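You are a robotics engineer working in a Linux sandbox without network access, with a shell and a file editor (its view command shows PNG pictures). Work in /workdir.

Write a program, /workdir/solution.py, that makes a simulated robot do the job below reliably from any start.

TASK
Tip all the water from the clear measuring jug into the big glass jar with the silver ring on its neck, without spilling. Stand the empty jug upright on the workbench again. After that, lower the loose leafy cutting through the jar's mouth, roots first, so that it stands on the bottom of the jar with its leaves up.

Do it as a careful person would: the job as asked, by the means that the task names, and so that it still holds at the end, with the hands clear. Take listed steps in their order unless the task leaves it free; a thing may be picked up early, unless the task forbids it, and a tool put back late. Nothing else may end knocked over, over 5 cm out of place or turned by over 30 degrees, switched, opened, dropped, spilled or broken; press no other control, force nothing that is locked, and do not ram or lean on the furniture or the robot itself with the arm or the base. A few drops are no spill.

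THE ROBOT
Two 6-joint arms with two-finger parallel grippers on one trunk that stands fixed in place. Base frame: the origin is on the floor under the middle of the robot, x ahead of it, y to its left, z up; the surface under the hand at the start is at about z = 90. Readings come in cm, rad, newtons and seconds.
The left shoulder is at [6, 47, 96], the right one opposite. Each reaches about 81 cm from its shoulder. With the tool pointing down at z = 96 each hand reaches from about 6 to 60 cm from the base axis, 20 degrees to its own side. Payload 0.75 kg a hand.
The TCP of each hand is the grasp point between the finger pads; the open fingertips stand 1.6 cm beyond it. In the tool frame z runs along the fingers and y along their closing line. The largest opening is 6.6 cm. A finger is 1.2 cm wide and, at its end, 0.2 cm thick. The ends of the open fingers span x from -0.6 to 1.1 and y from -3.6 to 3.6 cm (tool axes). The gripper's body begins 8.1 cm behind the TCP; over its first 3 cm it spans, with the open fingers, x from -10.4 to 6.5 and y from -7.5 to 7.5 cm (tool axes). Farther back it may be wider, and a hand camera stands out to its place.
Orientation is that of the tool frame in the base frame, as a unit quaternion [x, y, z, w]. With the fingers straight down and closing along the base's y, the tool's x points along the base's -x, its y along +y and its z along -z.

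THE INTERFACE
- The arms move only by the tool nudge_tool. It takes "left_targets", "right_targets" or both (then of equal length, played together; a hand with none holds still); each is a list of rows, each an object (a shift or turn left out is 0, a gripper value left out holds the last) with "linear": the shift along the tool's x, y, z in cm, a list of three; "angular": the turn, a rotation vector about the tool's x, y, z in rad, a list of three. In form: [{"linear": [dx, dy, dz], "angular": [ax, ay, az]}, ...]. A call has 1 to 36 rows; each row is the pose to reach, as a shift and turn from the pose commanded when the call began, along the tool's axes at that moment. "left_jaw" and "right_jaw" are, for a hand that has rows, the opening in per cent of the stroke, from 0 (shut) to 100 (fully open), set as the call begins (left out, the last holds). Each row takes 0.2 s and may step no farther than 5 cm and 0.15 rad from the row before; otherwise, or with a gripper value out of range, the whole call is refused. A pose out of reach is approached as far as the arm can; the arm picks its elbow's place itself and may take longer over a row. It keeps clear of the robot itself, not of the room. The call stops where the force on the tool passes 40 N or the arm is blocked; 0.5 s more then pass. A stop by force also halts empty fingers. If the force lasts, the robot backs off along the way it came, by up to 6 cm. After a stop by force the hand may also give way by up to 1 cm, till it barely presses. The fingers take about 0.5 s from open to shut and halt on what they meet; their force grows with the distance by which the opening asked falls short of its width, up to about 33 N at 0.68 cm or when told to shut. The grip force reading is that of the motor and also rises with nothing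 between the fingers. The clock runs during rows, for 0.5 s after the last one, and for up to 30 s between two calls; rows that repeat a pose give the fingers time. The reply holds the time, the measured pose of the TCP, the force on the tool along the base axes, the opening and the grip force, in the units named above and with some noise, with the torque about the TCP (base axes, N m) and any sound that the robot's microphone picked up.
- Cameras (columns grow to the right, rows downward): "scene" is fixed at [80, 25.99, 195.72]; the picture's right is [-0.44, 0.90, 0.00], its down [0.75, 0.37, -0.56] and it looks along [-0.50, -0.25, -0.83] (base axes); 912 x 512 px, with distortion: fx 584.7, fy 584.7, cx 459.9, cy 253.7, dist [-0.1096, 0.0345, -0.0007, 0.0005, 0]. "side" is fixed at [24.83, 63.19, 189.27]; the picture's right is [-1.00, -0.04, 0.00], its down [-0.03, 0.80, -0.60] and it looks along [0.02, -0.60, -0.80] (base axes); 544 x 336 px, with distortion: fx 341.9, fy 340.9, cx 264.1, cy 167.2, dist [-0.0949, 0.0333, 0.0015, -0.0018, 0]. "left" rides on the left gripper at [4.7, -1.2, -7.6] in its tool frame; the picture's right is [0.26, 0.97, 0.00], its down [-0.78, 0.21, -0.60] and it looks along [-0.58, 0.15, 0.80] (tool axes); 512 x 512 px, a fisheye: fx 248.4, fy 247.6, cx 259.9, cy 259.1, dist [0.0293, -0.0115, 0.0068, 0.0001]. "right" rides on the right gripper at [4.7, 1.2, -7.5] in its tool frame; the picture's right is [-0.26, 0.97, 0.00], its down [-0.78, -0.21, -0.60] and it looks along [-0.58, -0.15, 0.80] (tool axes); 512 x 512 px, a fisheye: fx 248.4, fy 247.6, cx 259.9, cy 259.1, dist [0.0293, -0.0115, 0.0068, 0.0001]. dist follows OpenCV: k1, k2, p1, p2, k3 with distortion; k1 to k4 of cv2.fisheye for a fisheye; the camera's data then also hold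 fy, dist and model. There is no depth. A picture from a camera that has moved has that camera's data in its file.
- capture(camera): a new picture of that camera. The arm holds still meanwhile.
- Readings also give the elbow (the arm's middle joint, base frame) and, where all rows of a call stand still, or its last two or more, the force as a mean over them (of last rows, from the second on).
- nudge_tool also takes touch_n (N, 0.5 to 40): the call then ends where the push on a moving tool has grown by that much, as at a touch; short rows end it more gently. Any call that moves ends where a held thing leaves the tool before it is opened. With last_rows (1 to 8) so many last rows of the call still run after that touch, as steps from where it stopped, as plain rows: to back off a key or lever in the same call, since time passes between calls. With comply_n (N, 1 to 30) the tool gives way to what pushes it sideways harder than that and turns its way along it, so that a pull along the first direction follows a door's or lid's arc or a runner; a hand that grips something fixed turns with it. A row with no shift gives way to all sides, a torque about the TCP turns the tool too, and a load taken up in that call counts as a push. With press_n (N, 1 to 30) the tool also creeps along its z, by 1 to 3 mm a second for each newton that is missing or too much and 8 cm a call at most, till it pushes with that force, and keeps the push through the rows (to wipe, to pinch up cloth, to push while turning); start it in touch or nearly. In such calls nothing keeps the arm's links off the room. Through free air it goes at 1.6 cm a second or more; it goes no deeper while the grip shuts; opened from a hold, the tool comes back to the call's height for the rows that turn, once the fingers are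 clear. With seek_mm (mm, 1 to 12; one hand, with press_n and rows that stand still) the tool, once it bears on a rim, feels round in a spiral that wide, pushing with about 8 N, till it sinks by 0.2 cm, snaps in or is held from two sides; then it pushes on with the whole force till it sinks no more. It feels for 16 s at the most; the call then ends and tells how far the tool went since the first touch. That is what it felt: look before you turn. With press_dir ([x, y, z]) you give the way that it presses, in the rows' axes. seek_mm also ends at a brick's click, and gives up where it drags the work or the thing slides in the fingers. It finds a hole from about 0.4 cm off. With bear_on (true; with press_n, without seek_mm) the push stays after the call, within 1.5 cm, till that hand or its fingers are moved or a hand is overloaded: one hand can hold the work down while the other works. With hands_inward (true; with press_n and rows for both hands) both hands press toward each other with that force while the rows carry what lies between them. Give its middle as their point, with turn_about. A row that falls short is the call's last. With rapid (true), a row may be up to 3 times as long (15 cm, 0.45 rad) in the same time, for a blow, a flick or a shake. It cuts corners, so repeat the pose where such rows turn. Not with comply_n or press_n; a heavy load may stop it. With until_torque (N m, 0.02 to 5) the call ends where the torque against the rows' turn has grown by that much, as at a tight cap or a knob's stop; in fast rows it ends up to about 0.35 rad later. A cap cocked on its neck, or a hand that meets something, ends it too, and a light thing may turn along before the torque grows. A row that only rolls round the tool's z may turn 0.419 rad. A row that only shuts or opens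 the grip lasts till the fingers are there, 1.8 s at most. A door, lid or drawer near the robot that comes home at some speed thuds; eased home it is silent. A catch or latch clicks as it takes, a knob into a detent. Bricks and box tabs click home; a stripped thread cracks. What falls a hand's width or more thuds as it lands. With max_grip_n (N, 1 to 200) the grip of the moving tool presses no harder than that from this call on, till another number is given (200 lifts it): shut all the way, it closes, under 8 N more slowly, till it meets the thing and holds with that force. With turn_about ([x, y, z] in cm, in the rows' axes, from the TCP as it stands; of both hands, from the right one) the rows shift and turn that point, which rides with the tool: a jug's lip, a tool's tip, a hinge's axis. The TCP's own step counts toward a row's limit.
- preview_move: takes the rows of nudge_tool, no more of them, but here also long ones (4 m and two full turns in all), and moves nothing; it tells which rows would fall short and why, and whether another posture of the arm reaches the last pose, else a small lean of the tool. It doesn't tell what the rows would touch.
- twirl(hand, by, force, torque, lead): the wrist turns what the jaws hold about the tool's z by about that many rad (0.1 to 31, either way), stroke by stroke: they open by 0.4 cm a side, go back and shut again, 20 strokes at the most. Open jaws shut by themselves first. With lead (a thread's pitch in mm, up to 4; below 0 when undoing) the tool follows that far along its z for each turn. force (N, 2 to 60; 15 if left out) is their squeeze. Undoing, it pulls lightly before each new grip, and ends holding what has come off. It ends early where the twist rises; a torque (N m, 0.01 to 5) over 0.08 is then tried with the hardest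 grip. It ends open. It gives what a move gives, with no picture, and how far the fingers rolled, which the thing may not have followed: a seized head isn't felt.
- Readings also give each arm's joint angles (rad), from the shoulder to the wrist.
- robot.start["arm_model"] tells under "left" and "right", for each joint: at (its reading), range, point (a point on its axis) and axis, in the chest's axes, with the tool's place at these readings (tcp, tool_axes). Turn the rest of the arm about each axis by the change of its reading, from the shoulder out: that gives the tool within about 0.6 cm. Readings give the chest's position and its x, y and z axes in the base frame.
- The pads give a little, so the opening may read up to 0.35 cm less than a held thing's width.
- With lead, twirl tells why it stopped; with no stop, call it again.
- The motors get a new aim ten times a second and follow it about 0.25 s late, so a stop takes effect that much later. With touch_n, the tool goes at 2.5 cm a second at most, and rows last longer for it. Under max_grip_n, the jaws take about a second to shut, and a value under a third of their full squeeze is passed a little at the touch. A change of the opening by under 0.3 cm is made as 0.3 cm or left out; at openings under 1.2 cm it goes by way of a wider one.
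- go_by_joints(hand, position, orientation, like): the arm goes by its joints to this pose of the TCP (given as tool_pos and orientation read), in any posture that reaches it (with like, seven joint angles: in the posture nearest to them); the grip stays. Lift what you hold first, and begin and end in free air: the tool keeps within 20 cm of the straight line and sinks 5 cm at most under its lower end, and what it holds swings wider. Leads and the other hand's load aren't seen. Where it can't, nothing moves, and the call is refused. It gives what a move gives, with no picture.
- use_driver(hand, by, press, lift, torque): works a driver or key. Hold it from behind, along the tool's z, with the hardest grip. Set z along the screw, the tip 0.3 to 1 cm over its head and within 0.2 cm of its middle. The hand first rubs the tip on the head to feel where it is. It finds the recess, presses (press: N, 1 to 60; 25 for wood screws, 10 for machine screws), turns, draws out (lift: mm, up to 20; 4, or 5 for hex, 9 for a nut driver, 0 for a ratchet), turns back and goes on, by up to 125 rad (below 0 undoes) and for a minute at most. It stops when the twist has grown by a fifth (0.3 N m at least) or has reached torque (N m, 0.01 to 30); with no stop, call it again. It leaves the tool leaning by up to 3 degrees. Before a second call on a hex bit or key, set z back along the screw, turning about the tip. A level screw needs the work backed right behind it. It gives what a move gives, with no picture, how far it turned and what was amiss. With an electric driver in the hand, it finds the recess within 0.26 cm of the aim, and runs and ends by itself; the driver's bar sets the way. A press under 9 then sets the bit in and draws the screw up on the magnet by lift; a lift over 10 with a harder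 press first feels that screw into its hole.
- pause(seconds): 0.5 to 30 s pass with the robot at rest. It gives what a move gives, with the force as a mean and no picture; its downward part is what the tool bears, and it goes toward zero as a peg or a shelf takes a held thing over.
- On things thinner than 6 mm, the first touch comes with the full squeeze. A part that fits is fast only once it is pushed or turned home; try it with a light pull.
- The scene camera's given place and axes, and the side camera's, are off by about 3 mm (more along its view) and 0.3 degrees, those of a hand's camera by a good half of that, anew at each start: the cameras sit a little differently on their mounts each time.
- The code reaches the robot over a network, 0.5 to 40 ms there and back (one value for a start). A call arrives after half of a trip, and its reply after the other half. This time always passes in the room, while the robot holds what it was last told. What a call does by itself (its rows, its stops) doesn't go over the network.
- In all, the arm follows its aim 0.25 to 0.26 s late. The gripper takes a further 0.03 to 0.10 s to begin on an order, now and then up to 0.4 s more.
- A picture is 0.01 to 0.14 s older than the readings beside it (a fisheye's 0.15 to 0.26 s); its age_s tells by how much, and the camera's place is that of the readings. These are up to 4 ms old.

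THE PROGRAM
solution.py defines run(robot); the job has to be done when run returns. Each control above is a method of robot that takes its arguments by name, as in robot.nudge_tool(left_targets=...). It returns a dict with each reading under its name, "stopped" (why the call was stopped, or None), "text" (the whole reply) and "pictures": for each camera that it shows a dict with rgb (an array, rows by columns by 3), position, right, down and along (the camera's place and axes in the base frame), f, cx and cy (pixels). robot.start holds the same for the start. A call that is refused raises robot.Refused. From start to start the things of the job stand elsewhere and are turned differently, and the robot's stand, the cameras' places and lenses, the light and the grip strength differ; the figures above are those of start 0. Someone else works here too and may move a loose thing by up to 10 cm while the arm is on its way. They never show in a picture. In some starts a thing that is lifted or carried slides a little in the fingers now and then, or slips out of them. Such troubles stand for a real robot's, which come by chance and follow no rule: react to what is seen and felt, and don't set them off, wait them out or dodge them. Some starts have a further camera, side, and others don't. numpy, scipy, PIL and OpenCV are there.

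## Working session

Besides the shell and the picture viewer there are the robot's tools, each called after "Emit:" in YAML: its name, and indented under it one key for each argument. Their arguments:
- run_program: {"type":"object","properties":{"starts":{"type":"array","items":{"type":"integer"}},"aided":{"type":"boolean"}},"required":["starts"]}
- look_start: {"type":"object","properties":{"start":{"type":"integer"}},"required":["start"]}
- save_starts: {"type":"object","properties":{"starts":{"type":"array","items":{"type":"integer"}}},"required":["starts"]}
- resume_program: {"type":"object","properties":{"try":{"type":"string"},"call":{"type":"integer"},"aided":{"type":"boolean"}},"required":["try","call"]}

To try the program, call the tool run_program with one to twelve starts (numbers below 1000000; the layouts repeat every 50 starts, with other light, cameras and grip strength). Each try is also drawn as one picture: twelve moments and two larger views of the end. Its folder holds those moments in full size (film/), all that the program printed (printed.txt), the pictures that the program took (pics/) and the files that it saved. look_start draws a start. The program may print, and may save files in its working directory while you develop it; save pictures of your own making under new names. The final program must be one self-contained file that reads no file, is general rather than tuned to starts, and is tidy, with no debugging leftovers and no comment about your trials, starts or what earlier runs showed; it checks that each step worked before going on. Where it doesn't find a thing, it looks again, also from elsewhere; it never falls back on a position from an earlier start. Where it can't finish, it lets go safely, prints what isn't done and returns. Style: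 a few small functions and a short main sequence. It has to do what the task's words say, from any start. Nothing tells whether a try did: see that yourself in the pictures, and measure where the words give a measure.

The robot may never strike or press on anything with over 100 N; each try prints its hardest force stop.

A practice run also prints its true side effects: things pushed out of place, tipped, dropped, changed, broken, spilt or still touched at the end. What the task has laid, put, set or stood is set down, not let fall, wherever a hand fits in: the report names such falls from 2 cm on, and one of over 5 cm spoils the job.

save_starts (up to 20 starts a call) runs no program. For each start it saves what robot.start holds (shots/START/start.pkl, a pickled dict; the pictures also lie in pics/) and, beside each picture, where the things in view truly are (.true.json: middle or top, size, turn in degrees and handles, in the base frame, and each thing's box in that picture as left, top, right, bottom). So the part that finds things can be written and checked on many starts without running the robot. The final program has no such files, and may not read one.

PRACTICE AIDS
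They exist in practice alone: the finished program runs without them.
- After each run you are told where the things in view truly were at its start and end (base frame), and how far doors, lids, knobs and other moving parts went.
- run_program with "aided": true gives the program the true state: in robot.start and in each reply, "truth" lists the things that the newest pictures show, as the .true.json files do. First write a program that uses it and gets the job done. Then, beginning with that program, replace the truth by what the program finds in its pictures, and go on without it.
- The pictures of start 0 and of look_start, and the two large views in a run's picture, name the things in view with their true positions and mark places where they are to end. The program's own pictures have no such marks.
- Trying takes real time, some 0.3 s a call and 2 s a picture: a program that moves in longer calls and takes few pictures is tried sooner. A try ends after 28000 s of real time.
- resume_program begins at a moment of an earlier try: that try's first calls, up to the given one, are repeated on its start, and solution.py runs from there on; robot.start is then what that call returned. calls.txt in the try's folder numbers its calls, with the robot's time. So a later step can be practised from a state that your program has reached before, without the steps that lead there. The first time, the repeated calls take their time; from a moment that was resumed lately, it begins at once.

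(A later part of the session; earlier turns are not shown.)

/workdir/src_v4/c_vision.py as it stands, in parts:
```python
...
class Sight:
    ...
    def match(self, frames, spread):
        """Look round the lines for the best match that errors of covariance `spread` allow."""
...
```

Emit:
run_program:
  starts: [7,10,14,0,15,16,17,18,19,20,21,22]
  aided: true

```text
start 7: the program ran to its end; ended at 672 s after 429 calls; force stops 0; side effects: none; picture: runs/016_start7/film.png
truly, at the start (base frame, cm): measuring jug middle [33.7, 24.4, 97.2], turned -178.0 degrees; big mason jar middle [43.3, 2.6, 98.7], turned 167.0 degrees; workbench top top [58.5, -23.0, 90.0], turned -90.0 degrees; pothos cutting middle [34.2, -35.6, 103.9], turned 67.0 degrees; mason jar top [43.3, 2.6, 90.4], turned 167.0 degrees; bottle opener middle [35.5, 55.4, 90.6], turned -146.0 degrees; key ring middle [38.7, 57.5, 90.3], turned to -0.5 degrees (shut -5.0, open 150.0); case clip middle [47.8, 57.1, 91.3], turned to -0.0 degrees (shut 0.0, open 90.0); pliers middle [51.4, -49.1, 90.8], turned -90.0 degrees; 4 mm heat-shrink tube middle [51.0, 53.1, 90.7], turned -90.0 degrees; 4 mm heat-shrink tube middle [51.1, 54.3, 90.7], turned -90.0 degrees; 4 mm heat-shrink tube middle [51.0, 54.7, 90.7], turned -90.0 degrees; 4 mm heat-shrink tube middle [51.1, 56.4, 90.7], turned -90.0 degrees; 4 mm heat-shrink tube middle [50.8, 57.2, 90.7], turned -89.0 degrees; 4 mm heat-shrink tube middle [51.1, 58.0, 90.7], turned -90.0 degrees; 4 mm heat-shrink tube middle [50.9, 59.3, 90.7], turned -90.0 degrees
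truly, at the end (base frame, cm): measuring jug middle [32.9, 24.5, 97.2], turned -178.0 degrees; big mason jar middle [43.3, 2.6, 98.7], turned 168.0 degrees; workbench top top [58.5, -23.0, 90.0], turned -90.0 degrees; pothos cutting middle [42.9, 7.4, 104.3], turned -107.0 degrees; mason jar top [43.3, 2.6, 90.4], turned 168.0 degrees; second drone motor middle [51.7, -31.2, 91.9], turned to -0.0 degrees (shut 0.0, open 360.0); pliers middle [51.4, -49.1, 90.8], turned -90.0 degrees; jar ring middle [43.3, 2.6, 106.6], turned 168.0 degrees
truly, parts that move: key ring turns from -5 (shut) to 150 (open) degrees: -0.5 at the start, -0.5 to -0.5 on the way, -0.5 at the end; case clip turns from 0 (shut) to 90 (open) degrees: -0 at the start, -0 to -0 on the way, -0 at the end; second drone motor turns from 0 (shut) to 360 (open) degrees: -0 at the start, -0 to -0 on the way, -0 at the end; kitchen scale tare button slides from 0 (shut) to 2 (open) mm: -0 at the start, -0 to -0 on the way, -0 at the end; second drone motor turns from 0 (shut) to 360 (open) degrees: -0 at the start, -0 to -0 on the way, -0 at the end; second drone motor turns from 0 (shut) to 360 (open) degrees: -0 at the start, -0 to -0 on the way, -0 at the end; second drone motor turns from 0 (shut) to 360 (open) degrees: -0 at the start, -0 to -0 on the way, -0 at the end; top left parts cabinet drawer slides from 0 (shut) to 125 (open) mm: 0 at the start, 0 to 0 on the way, 0 at the end
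plant: the jar has moved
plant: the right arm was stopped: stopped in row 10 (right hand): the held thing left the tool; the commanded pose is now the measured one

start 10: the program crashed; ended at 318 s after 197 calls; force stops 0; side effects: big cutting is still touched; picture: runs/016_start10/film.png
truly, at the start (base frame, cm): measuring jug middle [47.8, 29.0, 97.2], turned -128.0 degrees; big mason jar middle [39.8, 5.3, 98.7], turned 172.0 degrees; workbench top top [68.5, -18.0, 90.0], turned -90.0 degrees; pothos cutting middle [39.6, -33.4, 103.9], turned 103.0 degrees; mason jar top [39.8, 5.3, 90.4], turned 172.0 degrees; bottle opener middle [45.5, 60.4, 90.6], turned -146.0 degrees; case clip middle [57.8, 62.1, 91.3], turned to -0.0 degrees (shut 0.0, open 90.0); pliers middle [61.4, -44.1, 90.8], turned -90.0 degrees; jar ring middle [39.8, 5.3, 106.6], turned 172.0 degrees; kitchen scale tare button middle [63.9, 31.5, 91.9], slid to -0.0 (shut 0.0, open 0.2); second drone motor middle [61.7, -26.2, 91.9], turned to -0.0 degrees (shut 0.0, open 360.0)
truly, at the end (base frame, cm): measuring jug middle [48.5, 28.7, 97.2], turned -124.0 degrees; big mason jar middle [39.8, 5.3, 98.7], turned 172.0 degrees; workbench top top [68.5, -18.0, 90.0], turned -90.0 degrees; pothos cutting middle [36.4, -5.2, 121.0], turned 165.0 degrees; mason jar top [39.8, 5.3, 90.4], turned 172.0 degrees; jar ring middle [39.8, 5.3, 106.6], turned 172.0 degrees
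truly, parts that move: case clip turns from 0 (shut) to 90 (open) degrees: -0 at the start, -0 to -0 on the way, -0 at the end; kitchen scale tare button slides from 0 (shut) to 2 (open) mm: -0 at the start, -0 to -0 on the way, -0 at the end; second drone motor turns from 0 (shut) to 360 (open) degrees: -0 at the start, -0 to -0 on the way, -0 at the end; second drone motor turns from 0 (shut) to 360 (open) degrees: -0 at the start, -0 to -0 on the way, -0 at the end; second drone motor turns from 0 (shut) to 360 (open) degrees: -0 at the start, -0 to -0 on the way, -0 at the end
plant: the right arm was stopped: stopped in row 10 (right hand): the held thing left the tool; the commanded pose is now the measured one
Traceback (most recent call last):
  File "solution.py", line 1225, in run
    t = time.time(); spy = Spy(robot); _run(spy); say('end', spy.n, 't', spy.t, 'real', round(time.time() - t), [(t['centre'], t['yaw'], t['tilt']) for t in spy.T.values()])
                                       ~~~~^^^^^
  File "solution.py", line 1140, in run
    while steps and attempt(steps[0], scene):
                    ~~~~~~~^^^^^^^^^^^^^^^^^
  File "solution.py", line 1129, in attempt
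    if not any(succeeds(let_go, scene) for _ in range(3)):
           ~~~^^^^^^^^^^^^^^^^^^^^^^^^^^^^^^^^^^^^^^^^^^^
  File "solution.py", line 1129, in <genexpr>
    if not any(succeeds(let_go, scene) for _ in range(3)):
               ~~~~~~~~^^^^^^^^^^^^^^^
  File "solution.py", line 1117, in succeeds
    step(scene)
    ~~~~^^^^^^^
  File "solution.py", line 1111, in let_go
    scene.find(pictures, thing)
    ~~~~~~~~~~^^^^^^^^^^^^^^^^^
  File "solution.py", line 691, in find
    guesses = [pose for view in Look(self, pictures, []).views.values() for pose in candidates(thing, view)]
                                                                                    ~~~~~~~~~~^^^^^^^^^^^^^
  File "solution.py", line 316, in candidates
    score[shown] = view.support(thing.core, spots[shown])
                   ~~~~~~~~~~~~^^^^^^^^^^^^^^^^^^^^^^^^^^
  File "solution.py", line 294, in support
    return np.concatenate([np.clip(self.ridge(lines, *self.trace(lines, p)), -0.4, 1).mean(1) for p in parts])
                                   ~~~~~~~~~~^^^^^^^^^^^^^^^^^^^^^^^^^^^^^^
  File "solution.py", line 286, in ridge
    slope = at(width, "slope").view(np.complex64)[..., 0] * (normal @ [1, -1j])
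            ~~^^^^^^^^^^^^^^^^
  File "solution.py", line 284, in at
    return cv2.remap(self.maps[channel], where, None, cv2.INTER_LINEAR, borderMode=cv2.BORDER_REPLICATE)
           ~~~~~~~~~^^^^^^^^^^^^^^^^^^^^^^^^^^^^^^^^^^^^^^^^^^^^^^^^^^^^^^^^^^^^^^^^^^^^^^^^^^^^^^^^^^^^
cv2.error: OpenCV(4.12.0) /io/opencv/modules/imgproc/src/imgwarp.cpp:1703: error: (-215:Assertion failed) !_map1.empty() in function 'remap'

start 14: the program ran to its end; ended at 909 s after 678 calls; force stops 0; side effects: none; picture: runs/016_start14/film.png
truly, at the start (base frame, cm): measuring jug middle [31.0, 36.7, 97.2], turned 75.0 degrees; big mason jar middle [33.1, 6.1, 98.7], turned -49.0 degrees; workbench top top [58.5, -18.0, 90.0], turned -90.0 degrees; pothos cutting middle [35.5, -23.6, 103.9], turned 15.0 degrees; mason jar top [33.1, 6.1, 90.4], turned -49.0 degrees; bottle opener middle [35.5, 60.4, 90.6], turned -146.0 degrees; key ring middle [38.7, 62.5, 90.3], turned to -0.5 degrees (shut -5.0, open 150.0); pliers middle [51.4, -44.1, 90.8], turned -90.0 degrees; case clip middle [47.8, 62.1, 91.3], turned to -0.0 degrees (shut 0.0, open 90.0); 4 mm heat-shrink tube middle [50.8, 57.6, 90.7], turned -90.0 degrees; 4 mm heat-shrink tube middle [51.0, 58.1, 90.7], turned -90.0 degrees; 4 mm heat-shrink tube middle [51.0, 57.4, 90.4], turned -90.0 degrees; 4 mm heat-shrink tube middle [51.1, 58.5, 90.7], turned -90.0 degrees; 4 mm heat-shrink tube middle [51.0, 58.9, 90.7], turned -90.0 degrees; 4 mm heat-shrink tube middle [51.1, 59.3, 90.7], turned -90.0 degrees; 4 mm heat-shrink tube middle [51.0, 59.7, 90.7], turned -90.0 degrees
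truly, at the end (base frame, cm): measuring jug middle [31.6, 37.2, 97.2], turned 75.0 degrees; big mason jar middle [33.4, 5.7, 98.7], turned -35.0 degrees; workbench top top [58.5, -18.0, 90.0], turned -90.0 degrees; pothos cutting middle [32.6, 10.6, 104.3], turned -105.0 degrees; mason jar top [33.4, 5.7, 90.4], turned -35.0 degrees; jar ring middle [33.4, 5.7, 106.6], turned -35.0 degrees; bottle opener middle [35.5, 60.4, 90.6], turned -146.0 degrees; pliers middle [51.4, -44.1, 90.8], turned -90.0 degrees
truly, parts that move: key ring turns from -5 (shut) to 150 (open) degrees: -0.5 at the start, -0.5 to -0.5 on the way, -0.5 at the end; case clip turns from 0 (shut) to 90 (open) degrees: -0 at the start, -0 to -0 on the way, -0 at the end; second drone motor turns from 0 (shut) to 360 (open) degrees: -0 at the start, -0 to -0 on the way, -0 at the end; kitchen scale tare button slides from 0 (shut) to 2 (open) mm: -0 at the start, -0 to -0 on the way, -0 at the end; second drone motor turns from 0 (shut) to 360 (open) degrees: -0 at the start, -0 to -0 on the way, -0 at the end; second drone motor turns from 0 (shut) to 360 (open) degrees: -0 at the start, -0 to -0 on the way, -0 at the end; second drone motor turns from 0 (shut) to 360 (open) degrees: -0 at the start, -0 to -0 on the way, -0 at the end
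plant: the jar has moved
plant: the jar has moved
let go: the right arm was stopped: stopped in row 11 (right hand): the held thing left the tool; the commanded pose is now the measured one

start 0: the program ran to its end; ended at 591 s after 366 calls; force stops 0; side effects: none; picture: runs/016_start0/film.png
truly, at the start (base frame, cm): measuring jug middle [28.3, 35.7, 97.2], turned 92.0 degrees; big mason jar middle [38.8, 9.8, 98.7], turned 108.0 degrees; workbench top top [58.5, -18.0, 90.0], turned -90.0 degrees; pothos cutting middle [30.7, -32.5, 103.9], turned 47.0 degrees; mason jar top [38.8, 9.8, 90.4], turned 108.0 degrees; bottle opener middle [35.5, 60.4, 90.6], turned -146.0 degrees; 4 mm heat-shrink tube middle [50.8, 57.6, 90.7], turned -90.0 degrees; 4 mm heat-shrink tube middle [51.0, 57.4, 90.4], turned -90.0 degrees; key ring middle [38.7, 62.5, 90.3], turned to -0.5 degrees (shut -5.0, open 150.0); 4 mm heat-shrink tube middle [51.0, 58.1, 90.7], turned -90.0 degrees; 4 mm heat-shrink tube middle [51.1, 58.5, 90.7], turned -90.0 degrees; 4 mm heat-shrink tube middle [51.0, 58.9, 90.7], turned -90.0 degrees; 9 mm heat-shrink tube middle [56.2, 57.9, 90.6], turned -90.0 degrees; 9 mm heat-shrink tube middle [56.1, 58.9, 90.6], turned -90.0 degrees; kitchen scale tare button middle [53.9, 31.5, 91.9], slid to -0.0 (shut 0.0, open 0.2); 9 mm heat-shrink tube middle [56.1, 59.9, 90.6], turned -90.0 degrees
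truly, at the end (base frame, cm): measuring jug middle [27.2, 35.7, 97.2], turned 126.0 degrees; big mason jar middle [38.8, 9.8, 98.7], turned 108.0 degrees; workbench top top [58.5, -18.0, 90.0], turned -90.0 degrees; pothos cutting middle [35.5, 6.9, 104.3], turned 20.0 degrees; mason jar top [38.8, 9.8, 90.4], turned 108.0 degrees; jar ring middle [38.8, 9.8, 106.6], turned 108.0 degrees; pliers middle [51.4, -44.1, 90.8], turned -90.0 degrees; bottle opener middle [35.5, 60.4, 90.6], turned -146.0 degrees; second drone motor middle [51.7, -26.2, 91.9], turned to -0.0 degrees (shut 0.0, open 360.0)
truly, parts that move: key ring turns from -5 (shut) to 150 (open) degrees: -0.5 at the start, -0.5 to -0.5 on the way, -0.5 at the end; kitchen scale tare button slides from 0 (shut) to 2 (open) mm: -0 at the start, -0 to -0 on the way, -0 at the end; second drone motor turns from 0 (shut) to 360 (open) degrees: -0 at the start, -0 to -0 on the way, -0 at the end; case clip turns from 0 (shut) to 90 (open) degrees: -0 at the start, -0 to -0 on the way, -0 at the end; heat-shrink case lid turns from 0 (shut) to 100 (open) degrees: -0 at the start, -0 to -0 on the way, -0 at the end; second drone motor turns from 0 (shut) to 360 (open) degrees: -0 at the start, -0 to -0 on the way, -0 at the end; second drone motor turns from 0 (shut) to 360 (open) degrees: -0 at the start, -0 to -0 on the way, -0 at the end; second drone motor turns from 0 (shut) to 360 (open) degrees: -0 at the start, -0 to -0 on the way, -0 at the end
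plant: the right arm was stopped: stopped in row 6 (right hand): the held thing left the tool; the commanded pose is now the measured one

start 15: the program ran to its end; ended at 384 s after 255 calls; force stops 0; side effects: none; picture: runs/016_start15/film.png
truly, at the start (base frame, cm): measuring jug middle [40.6, 24.0, 97.2], turned 14.0 degrees; big mason jar middle [39.3, 2.3, 98.7], turned 54.0 degrees; workbench top top [68.5, -18.0, 90.0], turned -90.0 degrees; pothos cutting middle [44.9, -11.9, 103.9], turned -179.0 degrees; mason jar top [39.3, 2.3, 90.4], turned 54.0 degrees; bottle opener middle [45.5, 60.4, 90.6], turned -146.0 degrees; pliers middle [61.4, -44.1, 90.8], turned -90.0 degrees; case clip middle [57.8, 62.1, 91.3], turned to -0.0 degrees (shut 0.0, open 90.0); 4 mm heat-shrink tube middle [60.8, 57.6, 90.7], turned -90.0 degrees; 4 mm heat-shrink tube middle [61.0, 58.1, 90.7], turned -90.0 degrees; 4 mm heat-shrink tube middle [61.0, 57.4, 90.4], turned -90.0 degrees; 4 mm heat-shrink tube middle [61.1, 58.5, 90.7], turned -90.0 degrees; 4 mm heat-shrink tube middle [61.0, 58.9, 90.7], turned -90.0 degrees; 4 mm heat-shrink tube middle [61.1, 59.3, 90.7], turned -90.0 degrees; 4 mm heat-shrink tube middle [61.0, 59.7, 90.7], turned -90.0 degrees; kitchen scale tare button middle [63.9, 31.5, 91.9], slid to -0.0 (shut 0.0, open 0.2)
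truly, at the end (base frame, cm): measuring jug middle [40.4, 24.0, 97.2], turned 15.0 degrees; big mason jar middle [39.3, 2.3, 98.7], turned 54.0 degrees; workbench top top [68.5, -18.0, 90.0], turned -90.0 degrees; pothos cutting middle [41.4, 6.5, 104.3], turned -140.0 degrees; jar ring middle [39.3, 2.3, 106.6], turned 54.0 degrees
truly, parts that move: case clip turns from 0 (shut) to 90 (open) degrees: -0 at the start, -0 to -0 on the way, -0 at the end; kitchen scale tare button slides from 0 (shut) to 2 (open) mm: -0 at the start, -0 to -0 on the way, -0 at the end; second drone motor turns from 0 (shut) to 360 (open) degrees: -0 at the start, -0 to -0 on the way, -0 at the end; second drone motor turns from 0 (shut) to 360 (open) degrees: -0 at the start, -0 to -0 on the way, -0 at the end; second drone motor turns from 0 (shut) to 360 (open) degrees: -0 at the start, -0 to -0 on the way, -0 at the end

start 16: the program ran to its end; ended at 354 s after 245 calls; force stops 0; side effects: none; picture: runs/016_start16/film.png
truly, at the start (base frame, cm): measuring jug middle [33.0, 14.8, 97.2], turned 179.0 degrees; big mason jar middle [29.8, -8.7, 98.7], turned 50.0 degrees; workbench top top [58.5, -18.0, 90.0], turned -90.0 degrees; pothos cutting middle [32.5, -29.2, 103.9], turned 113.0 degrees; mason jar top [29.8, -8.7, 90.4], turned 50.0 degrees; bottle opener middle [35.5, 60.4, 90.6], turned -146.0 degrees; pliers middle [51.4, -44.1, 90.8], turned -90.0 degrees; case clip middle [47.8, 62.1, 91.3], turned to -0.0 degrees (shut 0.0, open 90.0); kitchen scale tare button middle [53.9, 31.5, 91.9], slid to -0.0 (shut 0.0, open 0.2); sponge middle [58.0, -53.5, 91.6]; 9 mm heat-shrink tube middle [56.2, 57.9, 90.6], turned -90.0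 degrees; 9 mm heat-shrink tube middle [56.1, 58.9, 90.6], turned -90.0 degrees; second drone motor middle [51.7, -26.2, 91.9], turned to -0.0 degrees (shut 0.0, open 360.0); 9 mm heat-shrink tube middle [56.1, 59.9, 90.6], turned -90.0 degrees; 9 mm heat-shrink tube middle [56.2, 60.9, 90.6], turned -90.0 degrees; jar ring middle [29.8, -8.7, 106.6], turned 50.0 degrees
truly, at the end (base frame, cm): measuring jug middle [33.3, 14.9, 97.2], turned 179.0 degrees; big mason jar middle [29.8, -8.7, 98.7], turned 51.0 degrees; workbench top top [58.5, -18.0, 90.0], turned -90.0 degrees; pothos cutting middle [34.3, -9.1, 104.3], turned 151.0 degrees; mason jar top [29.8, -8.7, 90.4], turned 51.0 degrees; jar ring middle [29.8, -8.7, 106.6], turned 51.0 degrees; bottle opener middle [35.5, 60.4, 90.6], turned -146.0 degrees; pliers middle [51.4, -44.1, 90.8], turned -90.0 degrees; second drone motor middle [51.7, -26.2, 91.9], turned to -0.0 degrees (shut 0.0, open 360.0)
truly, parts that move: case clip turns from 0 (shut) to 90 (open) degrees: -0 at the start, -0 to -0 on the way, -0 at the end; kitchen scale tare button slides from 0 (shut) to 2 (open) mm: -0 at the start, -0 to -0 on the way, -0 at the end; second drone motor turns from 0 (shut) to 360 (open) degrees: -0 at the start, -0 to -0 on the way, -0 at the end; key ring turns from -5 (shut) to 150 (open) degrees: -0.5 at the start, -0.5 to -0.5 on the way, -0.5 at the end; second drone motor turns from 0 (shut) to 360 (open) degrees: -0 at the start, -0 to -0 on the way, -0 at the end; second drone motor turns from 0 (shut) to 360 (open) degrees: -0 at the start, -0 to -0 on the way, -0 at the end

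start 17: the program ran to its end; ended at 373 s after 255 calls; force stops 0; side effects: none; picture: runs/016_start17/film.png
truly, at the start (base frame, cm): measuring jug middle [33.7, 32.4, 97.2], turned -63.0 degrees; big mason jar middle [32.3, 4.6, 98.7], turned 45.0 degrees; workbench top top [58.5, -23.0, 90.0], turned -90.0 degrees; pothos cutting middle [32.7, -36.8, 103.9], turned 105.0 degrees; mason jar top [32.3, 4.6, 90.4], turned 45.0 degrees; bottle opener middle [35.5, 55.4, 90.6], turned -146.0 degrees; key ring middle [38.7, 57.5, 90.3], turned to -0.5 degrees (shut -5.0, open 150.0); case clip middle [47.8, 57.1, 91.3], turned to -0.0 degrees (shut 0.0, open 90.0); pliers middle [51.4, -49.1, 90.8], turned -90.0 degrees; 4 mm heat-shrink tube middle [50.8, 52.6, 90.7], turned -90.0 degrees; 4 mm heat-shrink tube middle [51.0, 53.1, 90.7], turned -90.0 degrees; 4 mm heat-shrink tube middle [51.1, 53.5, 90.7], turned -90.0 degrees; 4 mm heat-shrink tube middle [51.0, 53.9, 90.7], turned -90.0 degrees; 4 mm heat-shrink tube middle [51.1, 54.3, 90.7], turned -90.0 degrees; 4 mm heat-shrink tube middle [51.0, 54.7, 90.7], turned -90.0 degrees; 4 mm heat-shrink tube middle [50.9, 55.1, 90.7], turned -89.0 degrees
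truly, at the end (base frame, cm): measuring jug middle [34.1, 32.4, 97.2], turned -64.0 degrees; big mason jar middle [32.3, 4.7, 98.7], turned 47.0 degrees; workbench top top [58.5, -23.0, 90.0], turned -90.0 degrees; pothos cutting middle [35.5, 8.2, 104.3], turned -147.0 degrees; mason jar top [32.3, 4.7, 90.4], turned 47.0 degrees; jar ring middle [32.3, 4.7, 106.6], turned 47.0 degrees; red battery lead middle [59.8, 7.6, 100.0]; wire offcut middle [52.6, 6.8, 90.1], turned -60.0 degrees; black battery lead middle [60.3, 7.5, 100.3]; second drone motor middle [51.7, -13.7, 91.9], turned to -0.0 degrees (shut 0.0, open 360.0); wire offcut middle [53.8, 4.3, 90.1], turned -110.0 degrees; pack C yellow plug middle [60.0, 11.8, 101.0], turned 5.0 degrees; clockwise orange propeller middle [56.2, -5.6, 90.4], turned -90.0 degrees; balance lead middle [61.0, 7.3, 97.9]; pack C white balance plug middle [61.0, 9.8, 97.8], turned 0.0 degrees; battery pack middle [60.0, 5.0, 93.7], turned -90.0 degrees
truly, parts that move: key ring turns from -5 (shut) to 150 (open) degrees: -0.5 at the start, -0.5 to -0.5 on the way, -0.5 at the end; case clip turns from 0 (shut) to 90 (open) degrees: -0 at the start, -0 to -0 on the way, -0 at the end; second drone motor turns from 0 (shut) to 360 (open) degrees: -0 at the start, -0 to -0 on the way, -0 at the end; kitchen scale tare button slides from 0 (shut) to 2 (open) mm: -0 at the start, -0 to -0 on the way, -0 at the end; second drone motor turns from 0 (shut) to 360 (open) degrees: -0 at the start, -0 to -0 on the way, -0 at the end; second drone motor turns from 0 (shut) to 360 (open) degrees: -0 at the start, -0 to -0 on the way, -0 at the end; second drone motor turns from 0 (shut) to 360 (open) degrees: -0 at the start, -0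 to -0 on the way, -0 at the end

start 18: the program ran to its end; ended at 561 s after 360 calls; force stops 1, the hardest at 40 N; side effects: none; picture: runs/016_start18/film.png
truly, at the start (base frame, cm): measuring jug middle [42.4, 29.6, 97.2], turned 80.0 degrees; big mason jar middle [31.1, 5.2, 98.7], turned 48.0 degrees; workbench top top [58.5, -18.0, 90.0], turned -90.0 degrees; pothos cutting middle [35.0, -17.5, 103.9], turned -119.0 degrees; mason jar top [31.1, 5.2, 90.4], turned 48.0 degrees; bottle opener middle [35.5, 60.4, 90.6], turned -146.0 degrees; key ring middle [38.7, 62.5, 90.3], turned to -0.5 degrees (shut -5.0, open 150.0); pliers middle [51.4, -44.1, 90.8], turned -90.0 degrees; case clip middle [47.8, 62.1, 91.3], turned to -0.0 degrees (shut 0.0, open 90.0); 4 mm heat-shrink tube middle [50.8, 57.6, 90.7], turned -90.0 degrees; 4 mm heat-shrink tube middle [51.1, 63.0, 90.7], turned -90.0 degrees; 4 mm heat-shrink tube middle [50.9, 64.3, 90.7], turned -90.0 degrees; 4 mm heat-shrink tube middle [50.7, 65.2, 90.7], turned -90.0 degrees; kitchen scale tare button middle [53.9, 31.5, 91.9], slid to -0.0 (shut 0.0, open 0.2); 4 mm heat-shrink tube middle [51.2, 64.8, 90.7], turned -90.0 degrees; 4 mm heat-shrink tube middle [50.7, 65.6, 90.7], turned -90.0 degrees
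truly, at the end (base frame, cm): measuring jug middle [42.3, 29.4, 97.2], turned 79.0 degrees; big mason jar middle [32.9, 5.0, 98.7], turned 69.0 degrees; workbench top top [58.5, -18.0, 90.0], turned -90.0 degrees; pothos cutting middle [31.0, 9.8, 104.3], turned -90.0 degrees; mason jar top [32.9, 5.0, 90.4], turned 69.0 degrees; jar ring middle [32.9, 5.0, 106.6], turned 69.0 degrees
truly, parts that move: key ring turns from -5 (shut) to 150 (open) degrees: -0.5 at the start, -0.5 to -0.5 on the way, -0.5 at the end; case clip turns from 0 (shut) to 90 (open) degrees: -0 at the start, -0 to -0 on the way, -0 at the end; kitchen scale tare button slides from 0 (shut) to 2 (open) mm: -0 at the start, -0 to -0 on the way, -0 at the end; second drone motor turns from 0 (shut) to 360 (open) degrees: -0 at the start, -0 to -0 on the way, -0 at the end; second drone motor turns from 0 (shut) to 360 (open) degrees: -0 at the start, -0 to -0 on the way, -0 at the end; second drone motor turns from 0 (shut) to 360 (open) degrees: -0 at the start, -0 to -0 on the way, -0 at the end; second drone motor turns from 0 (shut) to 360 (open) degrees: -0 at the start, -0 to -0 on the way, -0 at the end; second drone motor turns from 0 (shut) to 360 (open) degrees: -0 at the start, -0 to -0 on the way, -0 at the end
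plant: the jar has moved
let go: the right arm was stopped: stopped in row 20 (right hand): the force on the tool passed its limit at 40 N (the readings are from after the stop); the commanded pose is now the measured one

start 19: the program ran to its end; ended at 515 s after 362 calls; force stops 0; side effects: none; picture: runs/016_start19/film.png
truly, at the start (base frame, cm): measuring jug middle [43.0, 33.0, 97.2], turned -21.0 degrees; big mason jar middle [45.7, 2.9, 98.7], turned 118.0 degrees; workbench top top [63.5, -18.0, 90.0], turned -90.0 degrees; pothos cutting middle [37.1, -18.6, 103.9], turned 108.0 degrees; mason jar top [45.7, 2.9, 90.4], turned 118.0 degrees; bottle opener middle [40.5, 60.4, 90.6], turned -146.0 degrees; pliers middle [56.4, -44.1, 90.8], turned -90.0 degrees; case clip middle [52.8, 62.1, 91.3], turned to -0.0 degrees (shut 0.0, open 90.0); kitchen scale tare button middle [58.9, 31.5, 91.9], slid to -0.0 (shut 0.0, open 0.2); sponge middle [63.0, -53.5, 91.6]; second drone motor middle [56.7, -26.2, 91.9], turned to -0.0 degrees (shut 0.0, open 360.0); 9 mm heat-shrink tube middle [61.1, 58.9, 90.6], turned -90.0 degrees; 9 mm heat-shrink tube middle [61.1, 59.9, 90.6], turned -90.0 degrees; 9 mm heat-shrink tube middle [61.2, 60.9, 90.6], turned -90.0 degrees; 9 mm heat-shrink tube middle [61.2, 61.9, 90.6], turned -90.0 degrees; 9 mm heat-shrink tube middle [61.2, 62.9, 90.6], turned -90.0 degrees
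truly, at the end (base frame, cm): measuring jug middle [43.5, 33.0, 97.2], turned -21.0 degrees; big mason jar middle [45.7, 2.9, 98.7], turned 118.0 degrees; workbench top top [63.5, -18.0, 90.0], turned -90.0 degrees; pothos cutting middle [48.8, -0.2, 104.3], turned 112.0 degrees; mason jar top [45.7, 2.9, 90.4], turned 118.0 degrees; bottle opener middle [40.5, 60.4, 90.6], turned -146.0 degrees
truly, parts that move: case clip turns from 0 (shut) to 90 (open) degrees: -0 at the start, -0 to -0 on the way, -0 at the end; kitchen scale tare button slides from 0 (shut) to 2 (open) mm: -0 at the start, -0 to -0 on the way, -0 at the end; second drone motor turns from 0 (shut) to 360 (open) degrees: -0 at the start, -0 to -0 on the way, -0 at the end; second drone motor turns from 0 (shut) to 360 (open) degrees: -0 at the start, -0 to -0 on the way, -0 at the end; second drone motor turns from 0 (shut) to 360 (open) degrees: -0 at the start, -0 to -0 on the way, -0 at the end; top middle parts cabinet drawer slides from 0 (shut) to 125 (open) mm: 0 at the start, 0 to 0 on the way, 0 at the end

start 20: the program ran to its end; ended at 781 s after 381 calls; force stops 0; side effects: mason jar tipped; spilled 219 ml or g; mason jar was pushed out of place; something was spilt; picture: runs/016_start20/film.png
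truly, at the start (base frame, cm): measuring jug middle [33.6, 33.4, 97.2], turned 100.0 degrees; big mason jar middle [36.8, 6.1, 98.7], turned -151.0 degrees; workbench top top [63.5, -18.0, 90.0], turned -90.0 degrees; pothos cutting middle [43.2, -15.9, 103.9], turned -91.0 degrees; mason jar top [36.8, 6.1, 90.4], turned -151.0 degrees; bottle opener middle [40.5, 60.4, 90.6], turned -146.0 degrees; key ring middle [43.7, 62.5, 90.3], turned to -0.5 degrees (shut -5.0, open 150.0); pliers middle [56.4, -44.1, 90.8], turned -90.0 degrees; case clip middle [52.8, 62.1, 91.3], turned to -0.0 degrees (shut 0.0, open 90.0); 4 mm heat-shrink tube middle [55.7, 65.2, 90.7], turned -90.0 degrees; kitchen scale tare button middle [58.9, 31.5, 91.9], slid to -0.0 (shut 0.0, open 0.2); 4 mm heat-shrink tube middle [55.7, 65.6, 90.7], turned -90.0 degrees; 4 mm heat-shrink tube middle [55.9, 66.8, 90.7], turned -89.0 degrees; second drone motor middle [56.7, -26.2, 91.9], turned to -0.0 degrees (shut 0.0, open 360.0); sponge middle [63.0, -53.5, 91.6]; 9 mm heat-shrink tube middle [61.2, 57.9, 90.6], turned -90.0 degrees
truly, at the end (base frame, cm): measuring jug middle [33.8, 33.9, 97.2], turned 101.0 degrees; big mason jar middle [40.3, -6.1, 94.9], turned -163.0 degrees; workbench top top [63.5, -18.0, 90.0], turned -90.0 degrees; pothos cutting middle [43.6, -15.4, 103.9], turned -94.0 degrees; mason jar top [38.0, 1.9, 94.9], turned -163.0 degrees; jar ring middle [42.6, -13.7, 94.9], turned -163.0 degrees
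truly, parts that move: key ring turns from -5 (shut) to 150 (open) degrees: -0.5 at the start, -0.5 to -0.5 on the way, -0.5 at the end; case clip turns from 0 (shut) to 90 (open) degrees: -0 at the start, -0 to -0 on the way, -0 at the end; kitchen scale tare button slides from 0 (shut) to 2 (open) mm: -0 at the start, -0 to -0 on the way, -0 at the end; second drone motor turns from 0 (shut) to 360 (open) degrees: -0 at the start, -0 to -0 on the way, -0 at the end; second drone motor turns from 0 (shut) to 360 (open) degrees: -0 at the start, -0 to -0 on the way, -0 at the end; second drone motor turns from 0 (shut) to 360 (open) degrees: -0 at the start, -0 to -0 on the way, -0 at the end; second drone motor turns from 0 (shut) to 360 (open) degrees: -0 at the start, -0 to -0 on the way, -0 at the end; second drone motor turns from 0 (shut) to 360 (open) degrees: -0 at the start, -0 to -0 on the way, -0 at the end
plant: the cutting has slid in the fingers
plant: the jar is not where it was
plant: the jar is not where it was
plant: the jar is not where it was
Not done: plant

start 21: the program ran to its end; ended at 375 s after 253 calls; force stops 0; side effects: none; picture: runs/016_start21/film.png
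truly, at the start (base frame, cm): measuring jug middle [29.0, 28.0, 97.2], turned 115.0 degrees; big mason jar middle [36.5, 5.7, 98.7], turned -115.0 degrees; workbench top top [58.5, -18.0, 90.0], turned -90.0 degrees; pothos cutting middle [29.7, -21.0, 103.9], turned 66.0 degrees; mason jar top [36.5, 5.7, 90.4], turned -115.0 degrees; bottle opener middle [35.5, 60.4, 90.6], turned -146.0 degrees; pliers middle [51.4, -44.1, 90.8], turned -90.0 degrees; case clip middle [47.8, 62.1, 91.3], turned to -0.0 degrees (shut 0.0, open 90.0); 4 mm heat-shrink tube middle [50.8, 57.6, 90.7], turned -90.0 degrees; 4 mm heat-shrink tube middle [51.0, 58.1, 90.7], turned -90.0 degrees; 4 mm heat-shrink tube middle [51.0, 57.4, 90.4], turned -90.0 degrees; 4 mm heat-shrink tube middle [51.1, 58.5, 90.7], turned -90.0 degrees; 4 mm heat-shrink tube middle [51.0, 58.9, 90.7], turned -90.0 degrees; 4 mm heat-shrink tube middle [51.1, 59.3, 90.7], turned -90.0 degrees; 4 mm heat-shrink tube middle [51.0, 59.7, 90.7], turned -90.0 degrees; 4 mm heat-shrink tube middle [50.9, 60.1, 90.7], turned -89.0 degrees
truly, at the end (base frame, cm): measuring jug middle [29.0, 28.0, 97.2], turned 115.0 degrees; big mason jar middle [36.5, 5.7, 98.7], turned -115.0 degrees; workbench top top [58.5, -18.0, 90.0], turned -90.0 degrees; pothos cutting middle [38.0, 1.1, 104.3], turned 79.0 degrees; mason jar top [36.5, 5.7, 90.4], turned -115.0 degrees; jar ring middle [36.5, 5.7, 106.6], turned -115.0 degrees; bottle opener middle [35.5, 60.4, 90.6], turned -146.0 degrees; pliers middle [51.4, -44.1, 90.8], turned -90.0 degrees
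truly, parts that move: case clip turns from 0 (shut) to 90 (open) degrees: -0 at the start, -0 to -0 on the way, -0 at the end; second drone motor turns from 0 (shut) to 360 (open) degrees: -0 at the start, -0 to -0 on the way, -0 at the end; key ring turns from -5 (shut) to 150 (open) degrees: -0.5 at the start, -0.5 to -0.5 on the way, -0.5 at the end; kitchen scale tare button slides from 0 (shut) to 2 (open) mm: -0 at the start, -0 to -0 on the way, -0 at the end; second drone motor turns from 0 (shut) to 360 (open) degrees: -0 at the start, -0 to -0 on the way, -0 at the end; second drone motor turns from 0 (shut) to 360 (open) degrees: -0 at the start, -0 to -0 on the way, -0 at the end

start 22: the program ran to its end; ended at 366 s after 244 calls; force stops 0; side effects: none; picture: runs/016_start22/film.png
truly, at the start (base frame, cm): measuring jug middle [48.4, 26.1, 97.2], turned 167.0 degrees; big mason jar middle [38.8, -0.9, 98.7], turned -134.0 degrees; workbench top top [68.5, -18.0, 90.0], turned -90.0 degrees; pothos cutting middle [40.9, -18.8, 103.9], turned 66.0 degrees; mason jar top [38.8, -0.9, 90.4], turned -134.0 degrees; bottle opener middle [45.5, 60.4, 90.6], turned -146.0 degrees; pliers middle [61.4, -44.1, 90.8], turned -90.0 degrees; case clip middle [57.8, 62.1, 91.3], turned to -0.0 degrees (shut 0.0, open 90.0); kitchen scale tare button middle [63.9, 31.5, 91.9], slid to -0.0 (shut 0.0, open 0.2); second drone motor middle [61.7, -26.2, 91.9], turned to -0.0 degrees (shut 0.0, open 360.0)
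truly, at the end (base frame, cm): measuring jug middle [48.9, 26.4, 97.2], turned 166.0 degrees; big mason jar middle [38.8, -1.0, 98.7], turned -134.0 degrees; workbench top top [68.5, -18.0, 90.0], turned -90.0 degrees; pothos cutting middle [41.2, -4.8, 104.3], turned 102.0 degrees; jar ring middle [38.8, -1.0, 106.6], turned -134.0 degrees
truly, parts that move: case clip turns from 0 (shut) to 90 (open) degrees: -0 at the start, -0 to -0 on the way, -0 at the end; kitchen scale tare button slides from 0 (shut) to 2 (open) mm: -0 at the start, -0 to -0 on the way, -0 at the end; second drone motor turns from 0 (shut) to 360 (open) degrees: -0 at the start, -0 to -0 on the way, -0 at the end; key ring turns from -5 (shut) to 150 (open) degrees: -0.5 at the start, -0.5 to -0.5 on the way, -0.5 at the end; second drone motor turns from 0 (shut) to 360 (open) degrees: -0 at the start, -0 to -0 on the way, -0 at the end; second drone motor turns from 0 (shut) to 360 (open) degrees: -0 at the start, -0 to -0 on the way, -0 at the end
```

```bash
cd /workdir && cat > dev/lp.py <<'E'
import sys,re
# lp.py run [from] : compact plant log
for run in sys.argv[1:]:
    print('==',run); on=False
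    for l in open(f'/workdir/runs/{run}/log.txt'):
        l=l.rstrip()
        if 'plan cutting' in l: on=True; print(re.sub(r'array|\s+',' ',l)); continue
        if not on: continue
        m=re.match(r'(\d+) n(\d+) t\d+ (\S+) .*tilt (\d+) true \[(.*?)\] err \[(.*?)\] was \[(.*?)\] rot \[(.*?)\] w (\S+)',l)
        f=lambda s:','.join('%.1f'%float(x) for x in s.split())
        if m: print(m[1],'n'+m[2],m[3].replace('plant>',''),'tilt',m[4],'true',f(m[5]),'err',f(m[6]),'w',m[9])
        elif '!!' in l: print(re.sub(r'big mason |pothos |; the comm.*|stopped in ','',l.strip())[:130])
        elif 'release' in l: print(l.strip()[:50])
E
python dev/lp.py 016_start18 016_start20 016_start0 016_start10 | cut -c1-150
```

```text
== 016_start18
 plan cutting 0.42 ('right',  ([ 0. , -0.9, 21. ]), 12, -120)
23 n173 fetch tilt 3 true 2.9,-27.5,5.0 err 0.1,0.5,-0.1 w 0.0
 plan cutting 0.7 ('right',  ([-0.27, -0.95, 21.01]), 13, -127)
24 n179 fetch tilt 3 true 2.9,-27.8,5.3 err -0.2,-0.2,-0.3 w 0.0
25 n184 fetch tilt 1 true 1.4,-12.3,15.8 err -0.2,-0.2,-0.4 w 0.0
26 n189 fetch tilt 0 true 0.2,0.1,19.8 err -0.2,0.1,-0.3 w 0.0
27 n196 plant tilt 1 true -0.3,-0.1,19.2 err 0.2,0.2,-0.3 w 0.0
28 n202 plant tilt 1 true 0.3,-0.3,18.1 err -0.1,0.2,-0.3 w 0.0
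29 n211 plant tilt 2 true 0.3,-0.3,17.6 err -0.3,0.1,-0.2 w 0.0
!! moved 215 jar [30.9, 5.2, 98.8] 48.0 -> [30.7, 5.4, 98.9] 48.0 tilt 3
!! moved 216 jar [30.7, 5.4, 98.9] 48.0 -> [30.5, 5.7, 99.0] 49.0 tilt 5
!! moved 217 jar [30.5, 5.7, 99.0] 49.0 -> [31.2, 5.4, 98.8] 50.0 tilt 1
30 n220 plant tilt 1 true 0.1,0.6,13.6 err 0.2,-0.5,2.5 w 0.0
!! moved 221 jar [31.2, 5.3, 98.7] 50.0 -> [32.3, 4.2, 98.7] 61.0 tilt 0
!! moved 222 jar [32.3, 4.2, 98.7] 61.0 -> [33.3, 6.9, 99.3] 70.0 tilt 13
!! call 222 nudge_tool let_go ['row 20 (right hand): the force on the tool passed its limit at 40 N (the readings are from after t
!! moved 223 jar [33.3, 6.9, 99.3] 70.0 -> [32.9, 5.0, 98.7] 69.0 tilt 0
31 n228 let_go>set_down tilt 32 true -0.1,-31.2,7.6 err 0.6,4.8,-5.9 w 0.0
release cutting est z -0.15 true 0.0 tilt 32 Fz [-
!! moved 237 cutting [31.7, -17.2, 106.6] -53.0 -> [31.4, -19.4, 104.0] -82.0 tilt 1
!! moved 238 cutting [31.4, -19.4, 104.0] -82.0 -> [31.6, -19.8, 104.2] -82.0 tilt 2
!! moved 239 cutting [31.6, -19.8, 104.2] -82.0 -> [31.8, -20.0, 104.4] -82.0 tilt 4
!! moved 240 cutting [31.8, -20.0, 104.4] -82.0 -> [31.0, -19.8, 103.9] -79.0 tilt 0
 plan cutting 0.36 ('right',  ([ 0. , -0.9, 21. ]), 12, -91)
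38 n282 fetch tilt 7 true -1.0,-28.8,5.0 err 0.1,0.2,0.0 w 0.0
 plan cutting 0.64 ('right',  ([-0.23, -0.96, 20.91]), 14, -99)
39 n288 fetch tilt 6 true -0.8,-29.0,5.2 err -0.4,-0.0,-0.2 w 0.0
40 n293 fetch tilt 1 true -0.5,-13.0,14.7 err -0.2,0.1,-0.1 w 0.0
41 n298 fetch tilt 0 true -0.1,-0.1,20.2 err -0.2,-0.1,-0.2 w 0.0
42 n306 plant tilt 1 true -0.3,-0.0,19.0 err 0.1,0.0,-0.1 w 0.0
43 n312 plant tilt 1 true 0.5,0.1,18.2 err -0.2,-0.1,-0.2 w 0.0
44 n317 plant tilt 1 true -0.2,-0.3,17.3 err 0.1,0.3,-0.2 w 0.0
45 n322 plant tilt 1 true 0.1,-0.3,16.2 err -0.1,0.3,-0.2 w 0.0
46 n327 plant tilt 1 true -0.0,-0.4,15.4 err 0.0,0.3,-0.2 w 0.0
47 n332 plant tilt 1 true 0.2,0.1,14.5 err -0.1,0.0,-0.1 w 0.0
48 n337 plant tilt 1 true 0.1,-0.0,7.4 err -0.1,-0.2,-0.1 w 0.0
49 n342 set_down tilt 2 true 0.6,-0.3,4.2 err -0.1,-0.0,-0.1 w 0.0
release cutting est z 0.40 true 0.2999999999999971
!! moved 350 cutting [31.7, 9.3, 104.3] -98.0 -> [30.8, 9.6, 104.3] -91.0 tilt 2
!! moved 351 cutting [30.8, 9.6, 104.3] -91.0 -> [30.2, 9.4, 104.4] -89.0 tilt 3
!! moved 352 cutting [30.2, 9.4, 104.4] -89.0 -> [31.0, 9.8, 104.3] -90.0 tilt 0
== 016_start20
 plan cutting 0.18 ('right',  ([ 0. , -0.9, 21. ]), 2, -92)
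23 n175 fetch tilt 2 true 7.7,-27.7,4.0 err -0.2,0.6,0.7 w 0.0
 plan cutting 0.67 ('right',  ([-0.15, -1.01, 21.36]), 3, -111)
24 n181 fetch tilt 2 true 7.8,-27.6,4.3 err 0.1,1.0,0.8 w 0.0
25 n186 fetch tilt 2 true 3.5,-13.7,13.5 err -0.1,0.4,0.2 w 0.0
26 n191 fetch tilt 1 true 0.2,-1.1,18.7 err -0.1,0.1,0.1 w 0.0
27 n200 plant tilt 1 true 0.4,-0.4,18.3 err -0.2,0.3,-0.1 w 0.0
28 n205 plant tilt 1 true 0.3,-0.1,18.0 err -0.2,0.1,0.0 w 0.0
29 n214 plant tilt 1 true 0.5,0.1,16.8 err -0.2,-0.1,-0.0 w 0.0
30 n219 plant tilt 1 true 0.3,-0.1,16.2 err -0.2,0.0,-0.1 w 0.0
31 n224 plant tilt 1 true 0.2,-0.3,15.6 err -0.1,0.1,-0.1 w 0.0
!! call 225 nudge_tool let_go ['right hand out of reach, approached as far as the arm can: row 14 (row 14: the arm is stretched; s
!! moved 227 jar [36.8, 6.1, 98.7] -151.0 -> [38.1, 2.0, 99.4] -153.0 tilt 27
!! moved 228 jar [38.1, 2.0, 99.4] -153.0 -> [40.3, -6.1, 94.9] -163.0 tilt 90
32 n233 let_go>set_down tilt 2 true 5.2,-13.6,5.0 err -20.4,-27.0,-1.5 w 0.0
release cutting est z -0.10 true 0.099999999999994
!! moved 243 cutting [43.5, -15.2, 104.2] -92.0 -> [43.3, -15.7, 103.9] -92.0 tilt 0
 plan cutting 0.47 ('right',  ([ 0. , -0.9, 21. ]), 12, -103)
 plan cutting 0.2 ('right',  ([ 0. , -0.9, 21. ]), 12, -124)
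 plan cutting 0.18 ('right',  ([ 0. , -0.9, 21. ]), 2, -73)
49 n353 fetch tilt 7 true 3.2,-13.0,7.0 err -5.9,-7.9,-0.9 w 0.0
 plan cutting 0.63 ('right',  ([-0.22, -0.92, 20.75]), 2, -75)
51 n365 let_go>set_down tilt 3 true 6.1,-13.9,4.4 err -5.4,-7.9,-0.9 w 0.0
release cutting est z -0.06 true -0.09999999999999
!! moved 372 cutting [43.4, -15.7, 104.0] -94.0 -> [43.6, -15.4, 103.9] -94.0 tilt 0
== 016_start0
 plan cutting 0.12 ('right',  ([-8.9, -3. , 20.4]), 5, 67)
!! call 202 nudge_tool plant>fetch ['row 6 (right hand): the held thing left the tool
release cutting est z 5.14 true 0.0 tilt 0 Fz [-5.
 plan cutting 0.06 ('right',  ([-8.9, -3. , 20.4]), 20, 68)
 plan cutting 0.01 ('right',  ([ 0. , -0.9, 21. ]), 32, 13)
release cutting est z 0.23 true 0.2999999999999971
!! moved 248 cutting [26.6, -23.9, 104.9] 16.0 -> [26.3, -24.7, 104.1] 19.0 tilt 2
!! moved 249 cutting [26.3, -24.7, 104.1] 19.0 -> [25.9, -24.1, 104.2] 19.0 tilt 4
!! moved 250 cutting [25.9, -24.1, 104.2] 19.0 -> [26.3, -25.0, 103.9] 19.0 tilt 0
 plan cutting 0.13 ('right',  ([-8.9, -3. , 20.4]), -10, 19)
39 n288 fetch tilt 2 true -8.6,-32.0,5.3 err 0.3,0.4,0.1 w 0.0
 plan cutting 0.98 ('right',  ([-8.72, -2.75, 20.75]), -9, 19)
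40 n295 fetch tilt 1 true -9.1,-32.3,5.5 err -0.0,-0.2,-0.6 w 0.0
41 n300 fetch tilt 1 true -4.2,-14.0,10.2 err -0.1,-0.0,-0.4 w 0.0
42 n305 fetch tilt 2 true -0.9,-0.4,19.1 err 0.2,-0.0,-0.2 w 0.0
43 n312 plant tilt 0 true 0.1,-0.1,18.8 err 0.0,-0.1,-0.1 w 0.0
44 n317 plant tilt 0 true -0.2,0.1,18.1 err 0.1,0.0,-0.1 w 0.0
45 n322 plant tilt 0 true -0.2,0.1,17.4 err 0.1,0.1,-0.2 w 0.0
46 n327 plant tilt 1 true -0.3,0.3,16.4 err 0.1,-0.2,-0.2 w 0.0
47 n334 plant tilt 1 true -0.2,0.3,15.5 err 0.1,-0.1,-0.1 w 0.0
48 n339 plant tilt 0 true -0.2,0.1,14.7 err 0.1,0.1,-0.1 w 0.0
49 n344 plant tilt 1 true -0.2,0.3,8.8 err 0.2,0.0,-0.2 w 0.0
50 n349 set_down tilt 0 true 0.1,0.8,3.0 err 0.1,-0.1,-0.2 w 0.0
release cutting est z 0.15 true 0.4000000000000057
== 016_start10
 plan cutting 0.08 ('right',  ([ 0. , -0.9, 21. ]), 2, -177)
23 n177 fetch tilt 1 true -3.7,-34.5,5.4 err 0.0,-0.1,-0.1 w 0.21
23 n177 fetch tilt 1 true -3.6,-34.6,5.4 err -0.1,-0.3,-0.1 w 0.21
 plan cutting 0.32 ('right',  ([-0.29, -1.01, 21.02]), 3, -173)
24 n183 fetch tilt 1 true -3.4,-34.1,5.7 err 0.3,0.7,0.1 w 0.21
24 n183 fetch tilt 1 true -3.4,-34.1,5.7 err 0.4,0.7,0.1 w 0.21
25 n188 fetch tilt 2 true -1.1,-17.3,5.7 err -0.1,0.7,0.3 w 0.0
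!! call 189 nudge_tool plant>fetch ['row 10 (right hand): the held thing left the tool
release cutting est z 17.03 true 16.29999999999999
!! moved 190 cutting [43.6, -4.5, 120.4] 165.0 -> [43.4, -3.2, 120.3] 164.0 tilt 4
!! moved 191 cutting [43.4, -3.2, 120.3] 164.0 -> [42.3, -2.9, 119.2] 164.0 tilt 4
!! moved 192 cutting [42.3, -2.9, 119.2] 164.0 -> [39.9, -4.4, 120.8] 164.0 tilt 3
!! moved 193 cutting [39.9, -4.4, 120.8] 164.0 -> [36.4, -5.1, 121.0] 165.0 tilt 4
```

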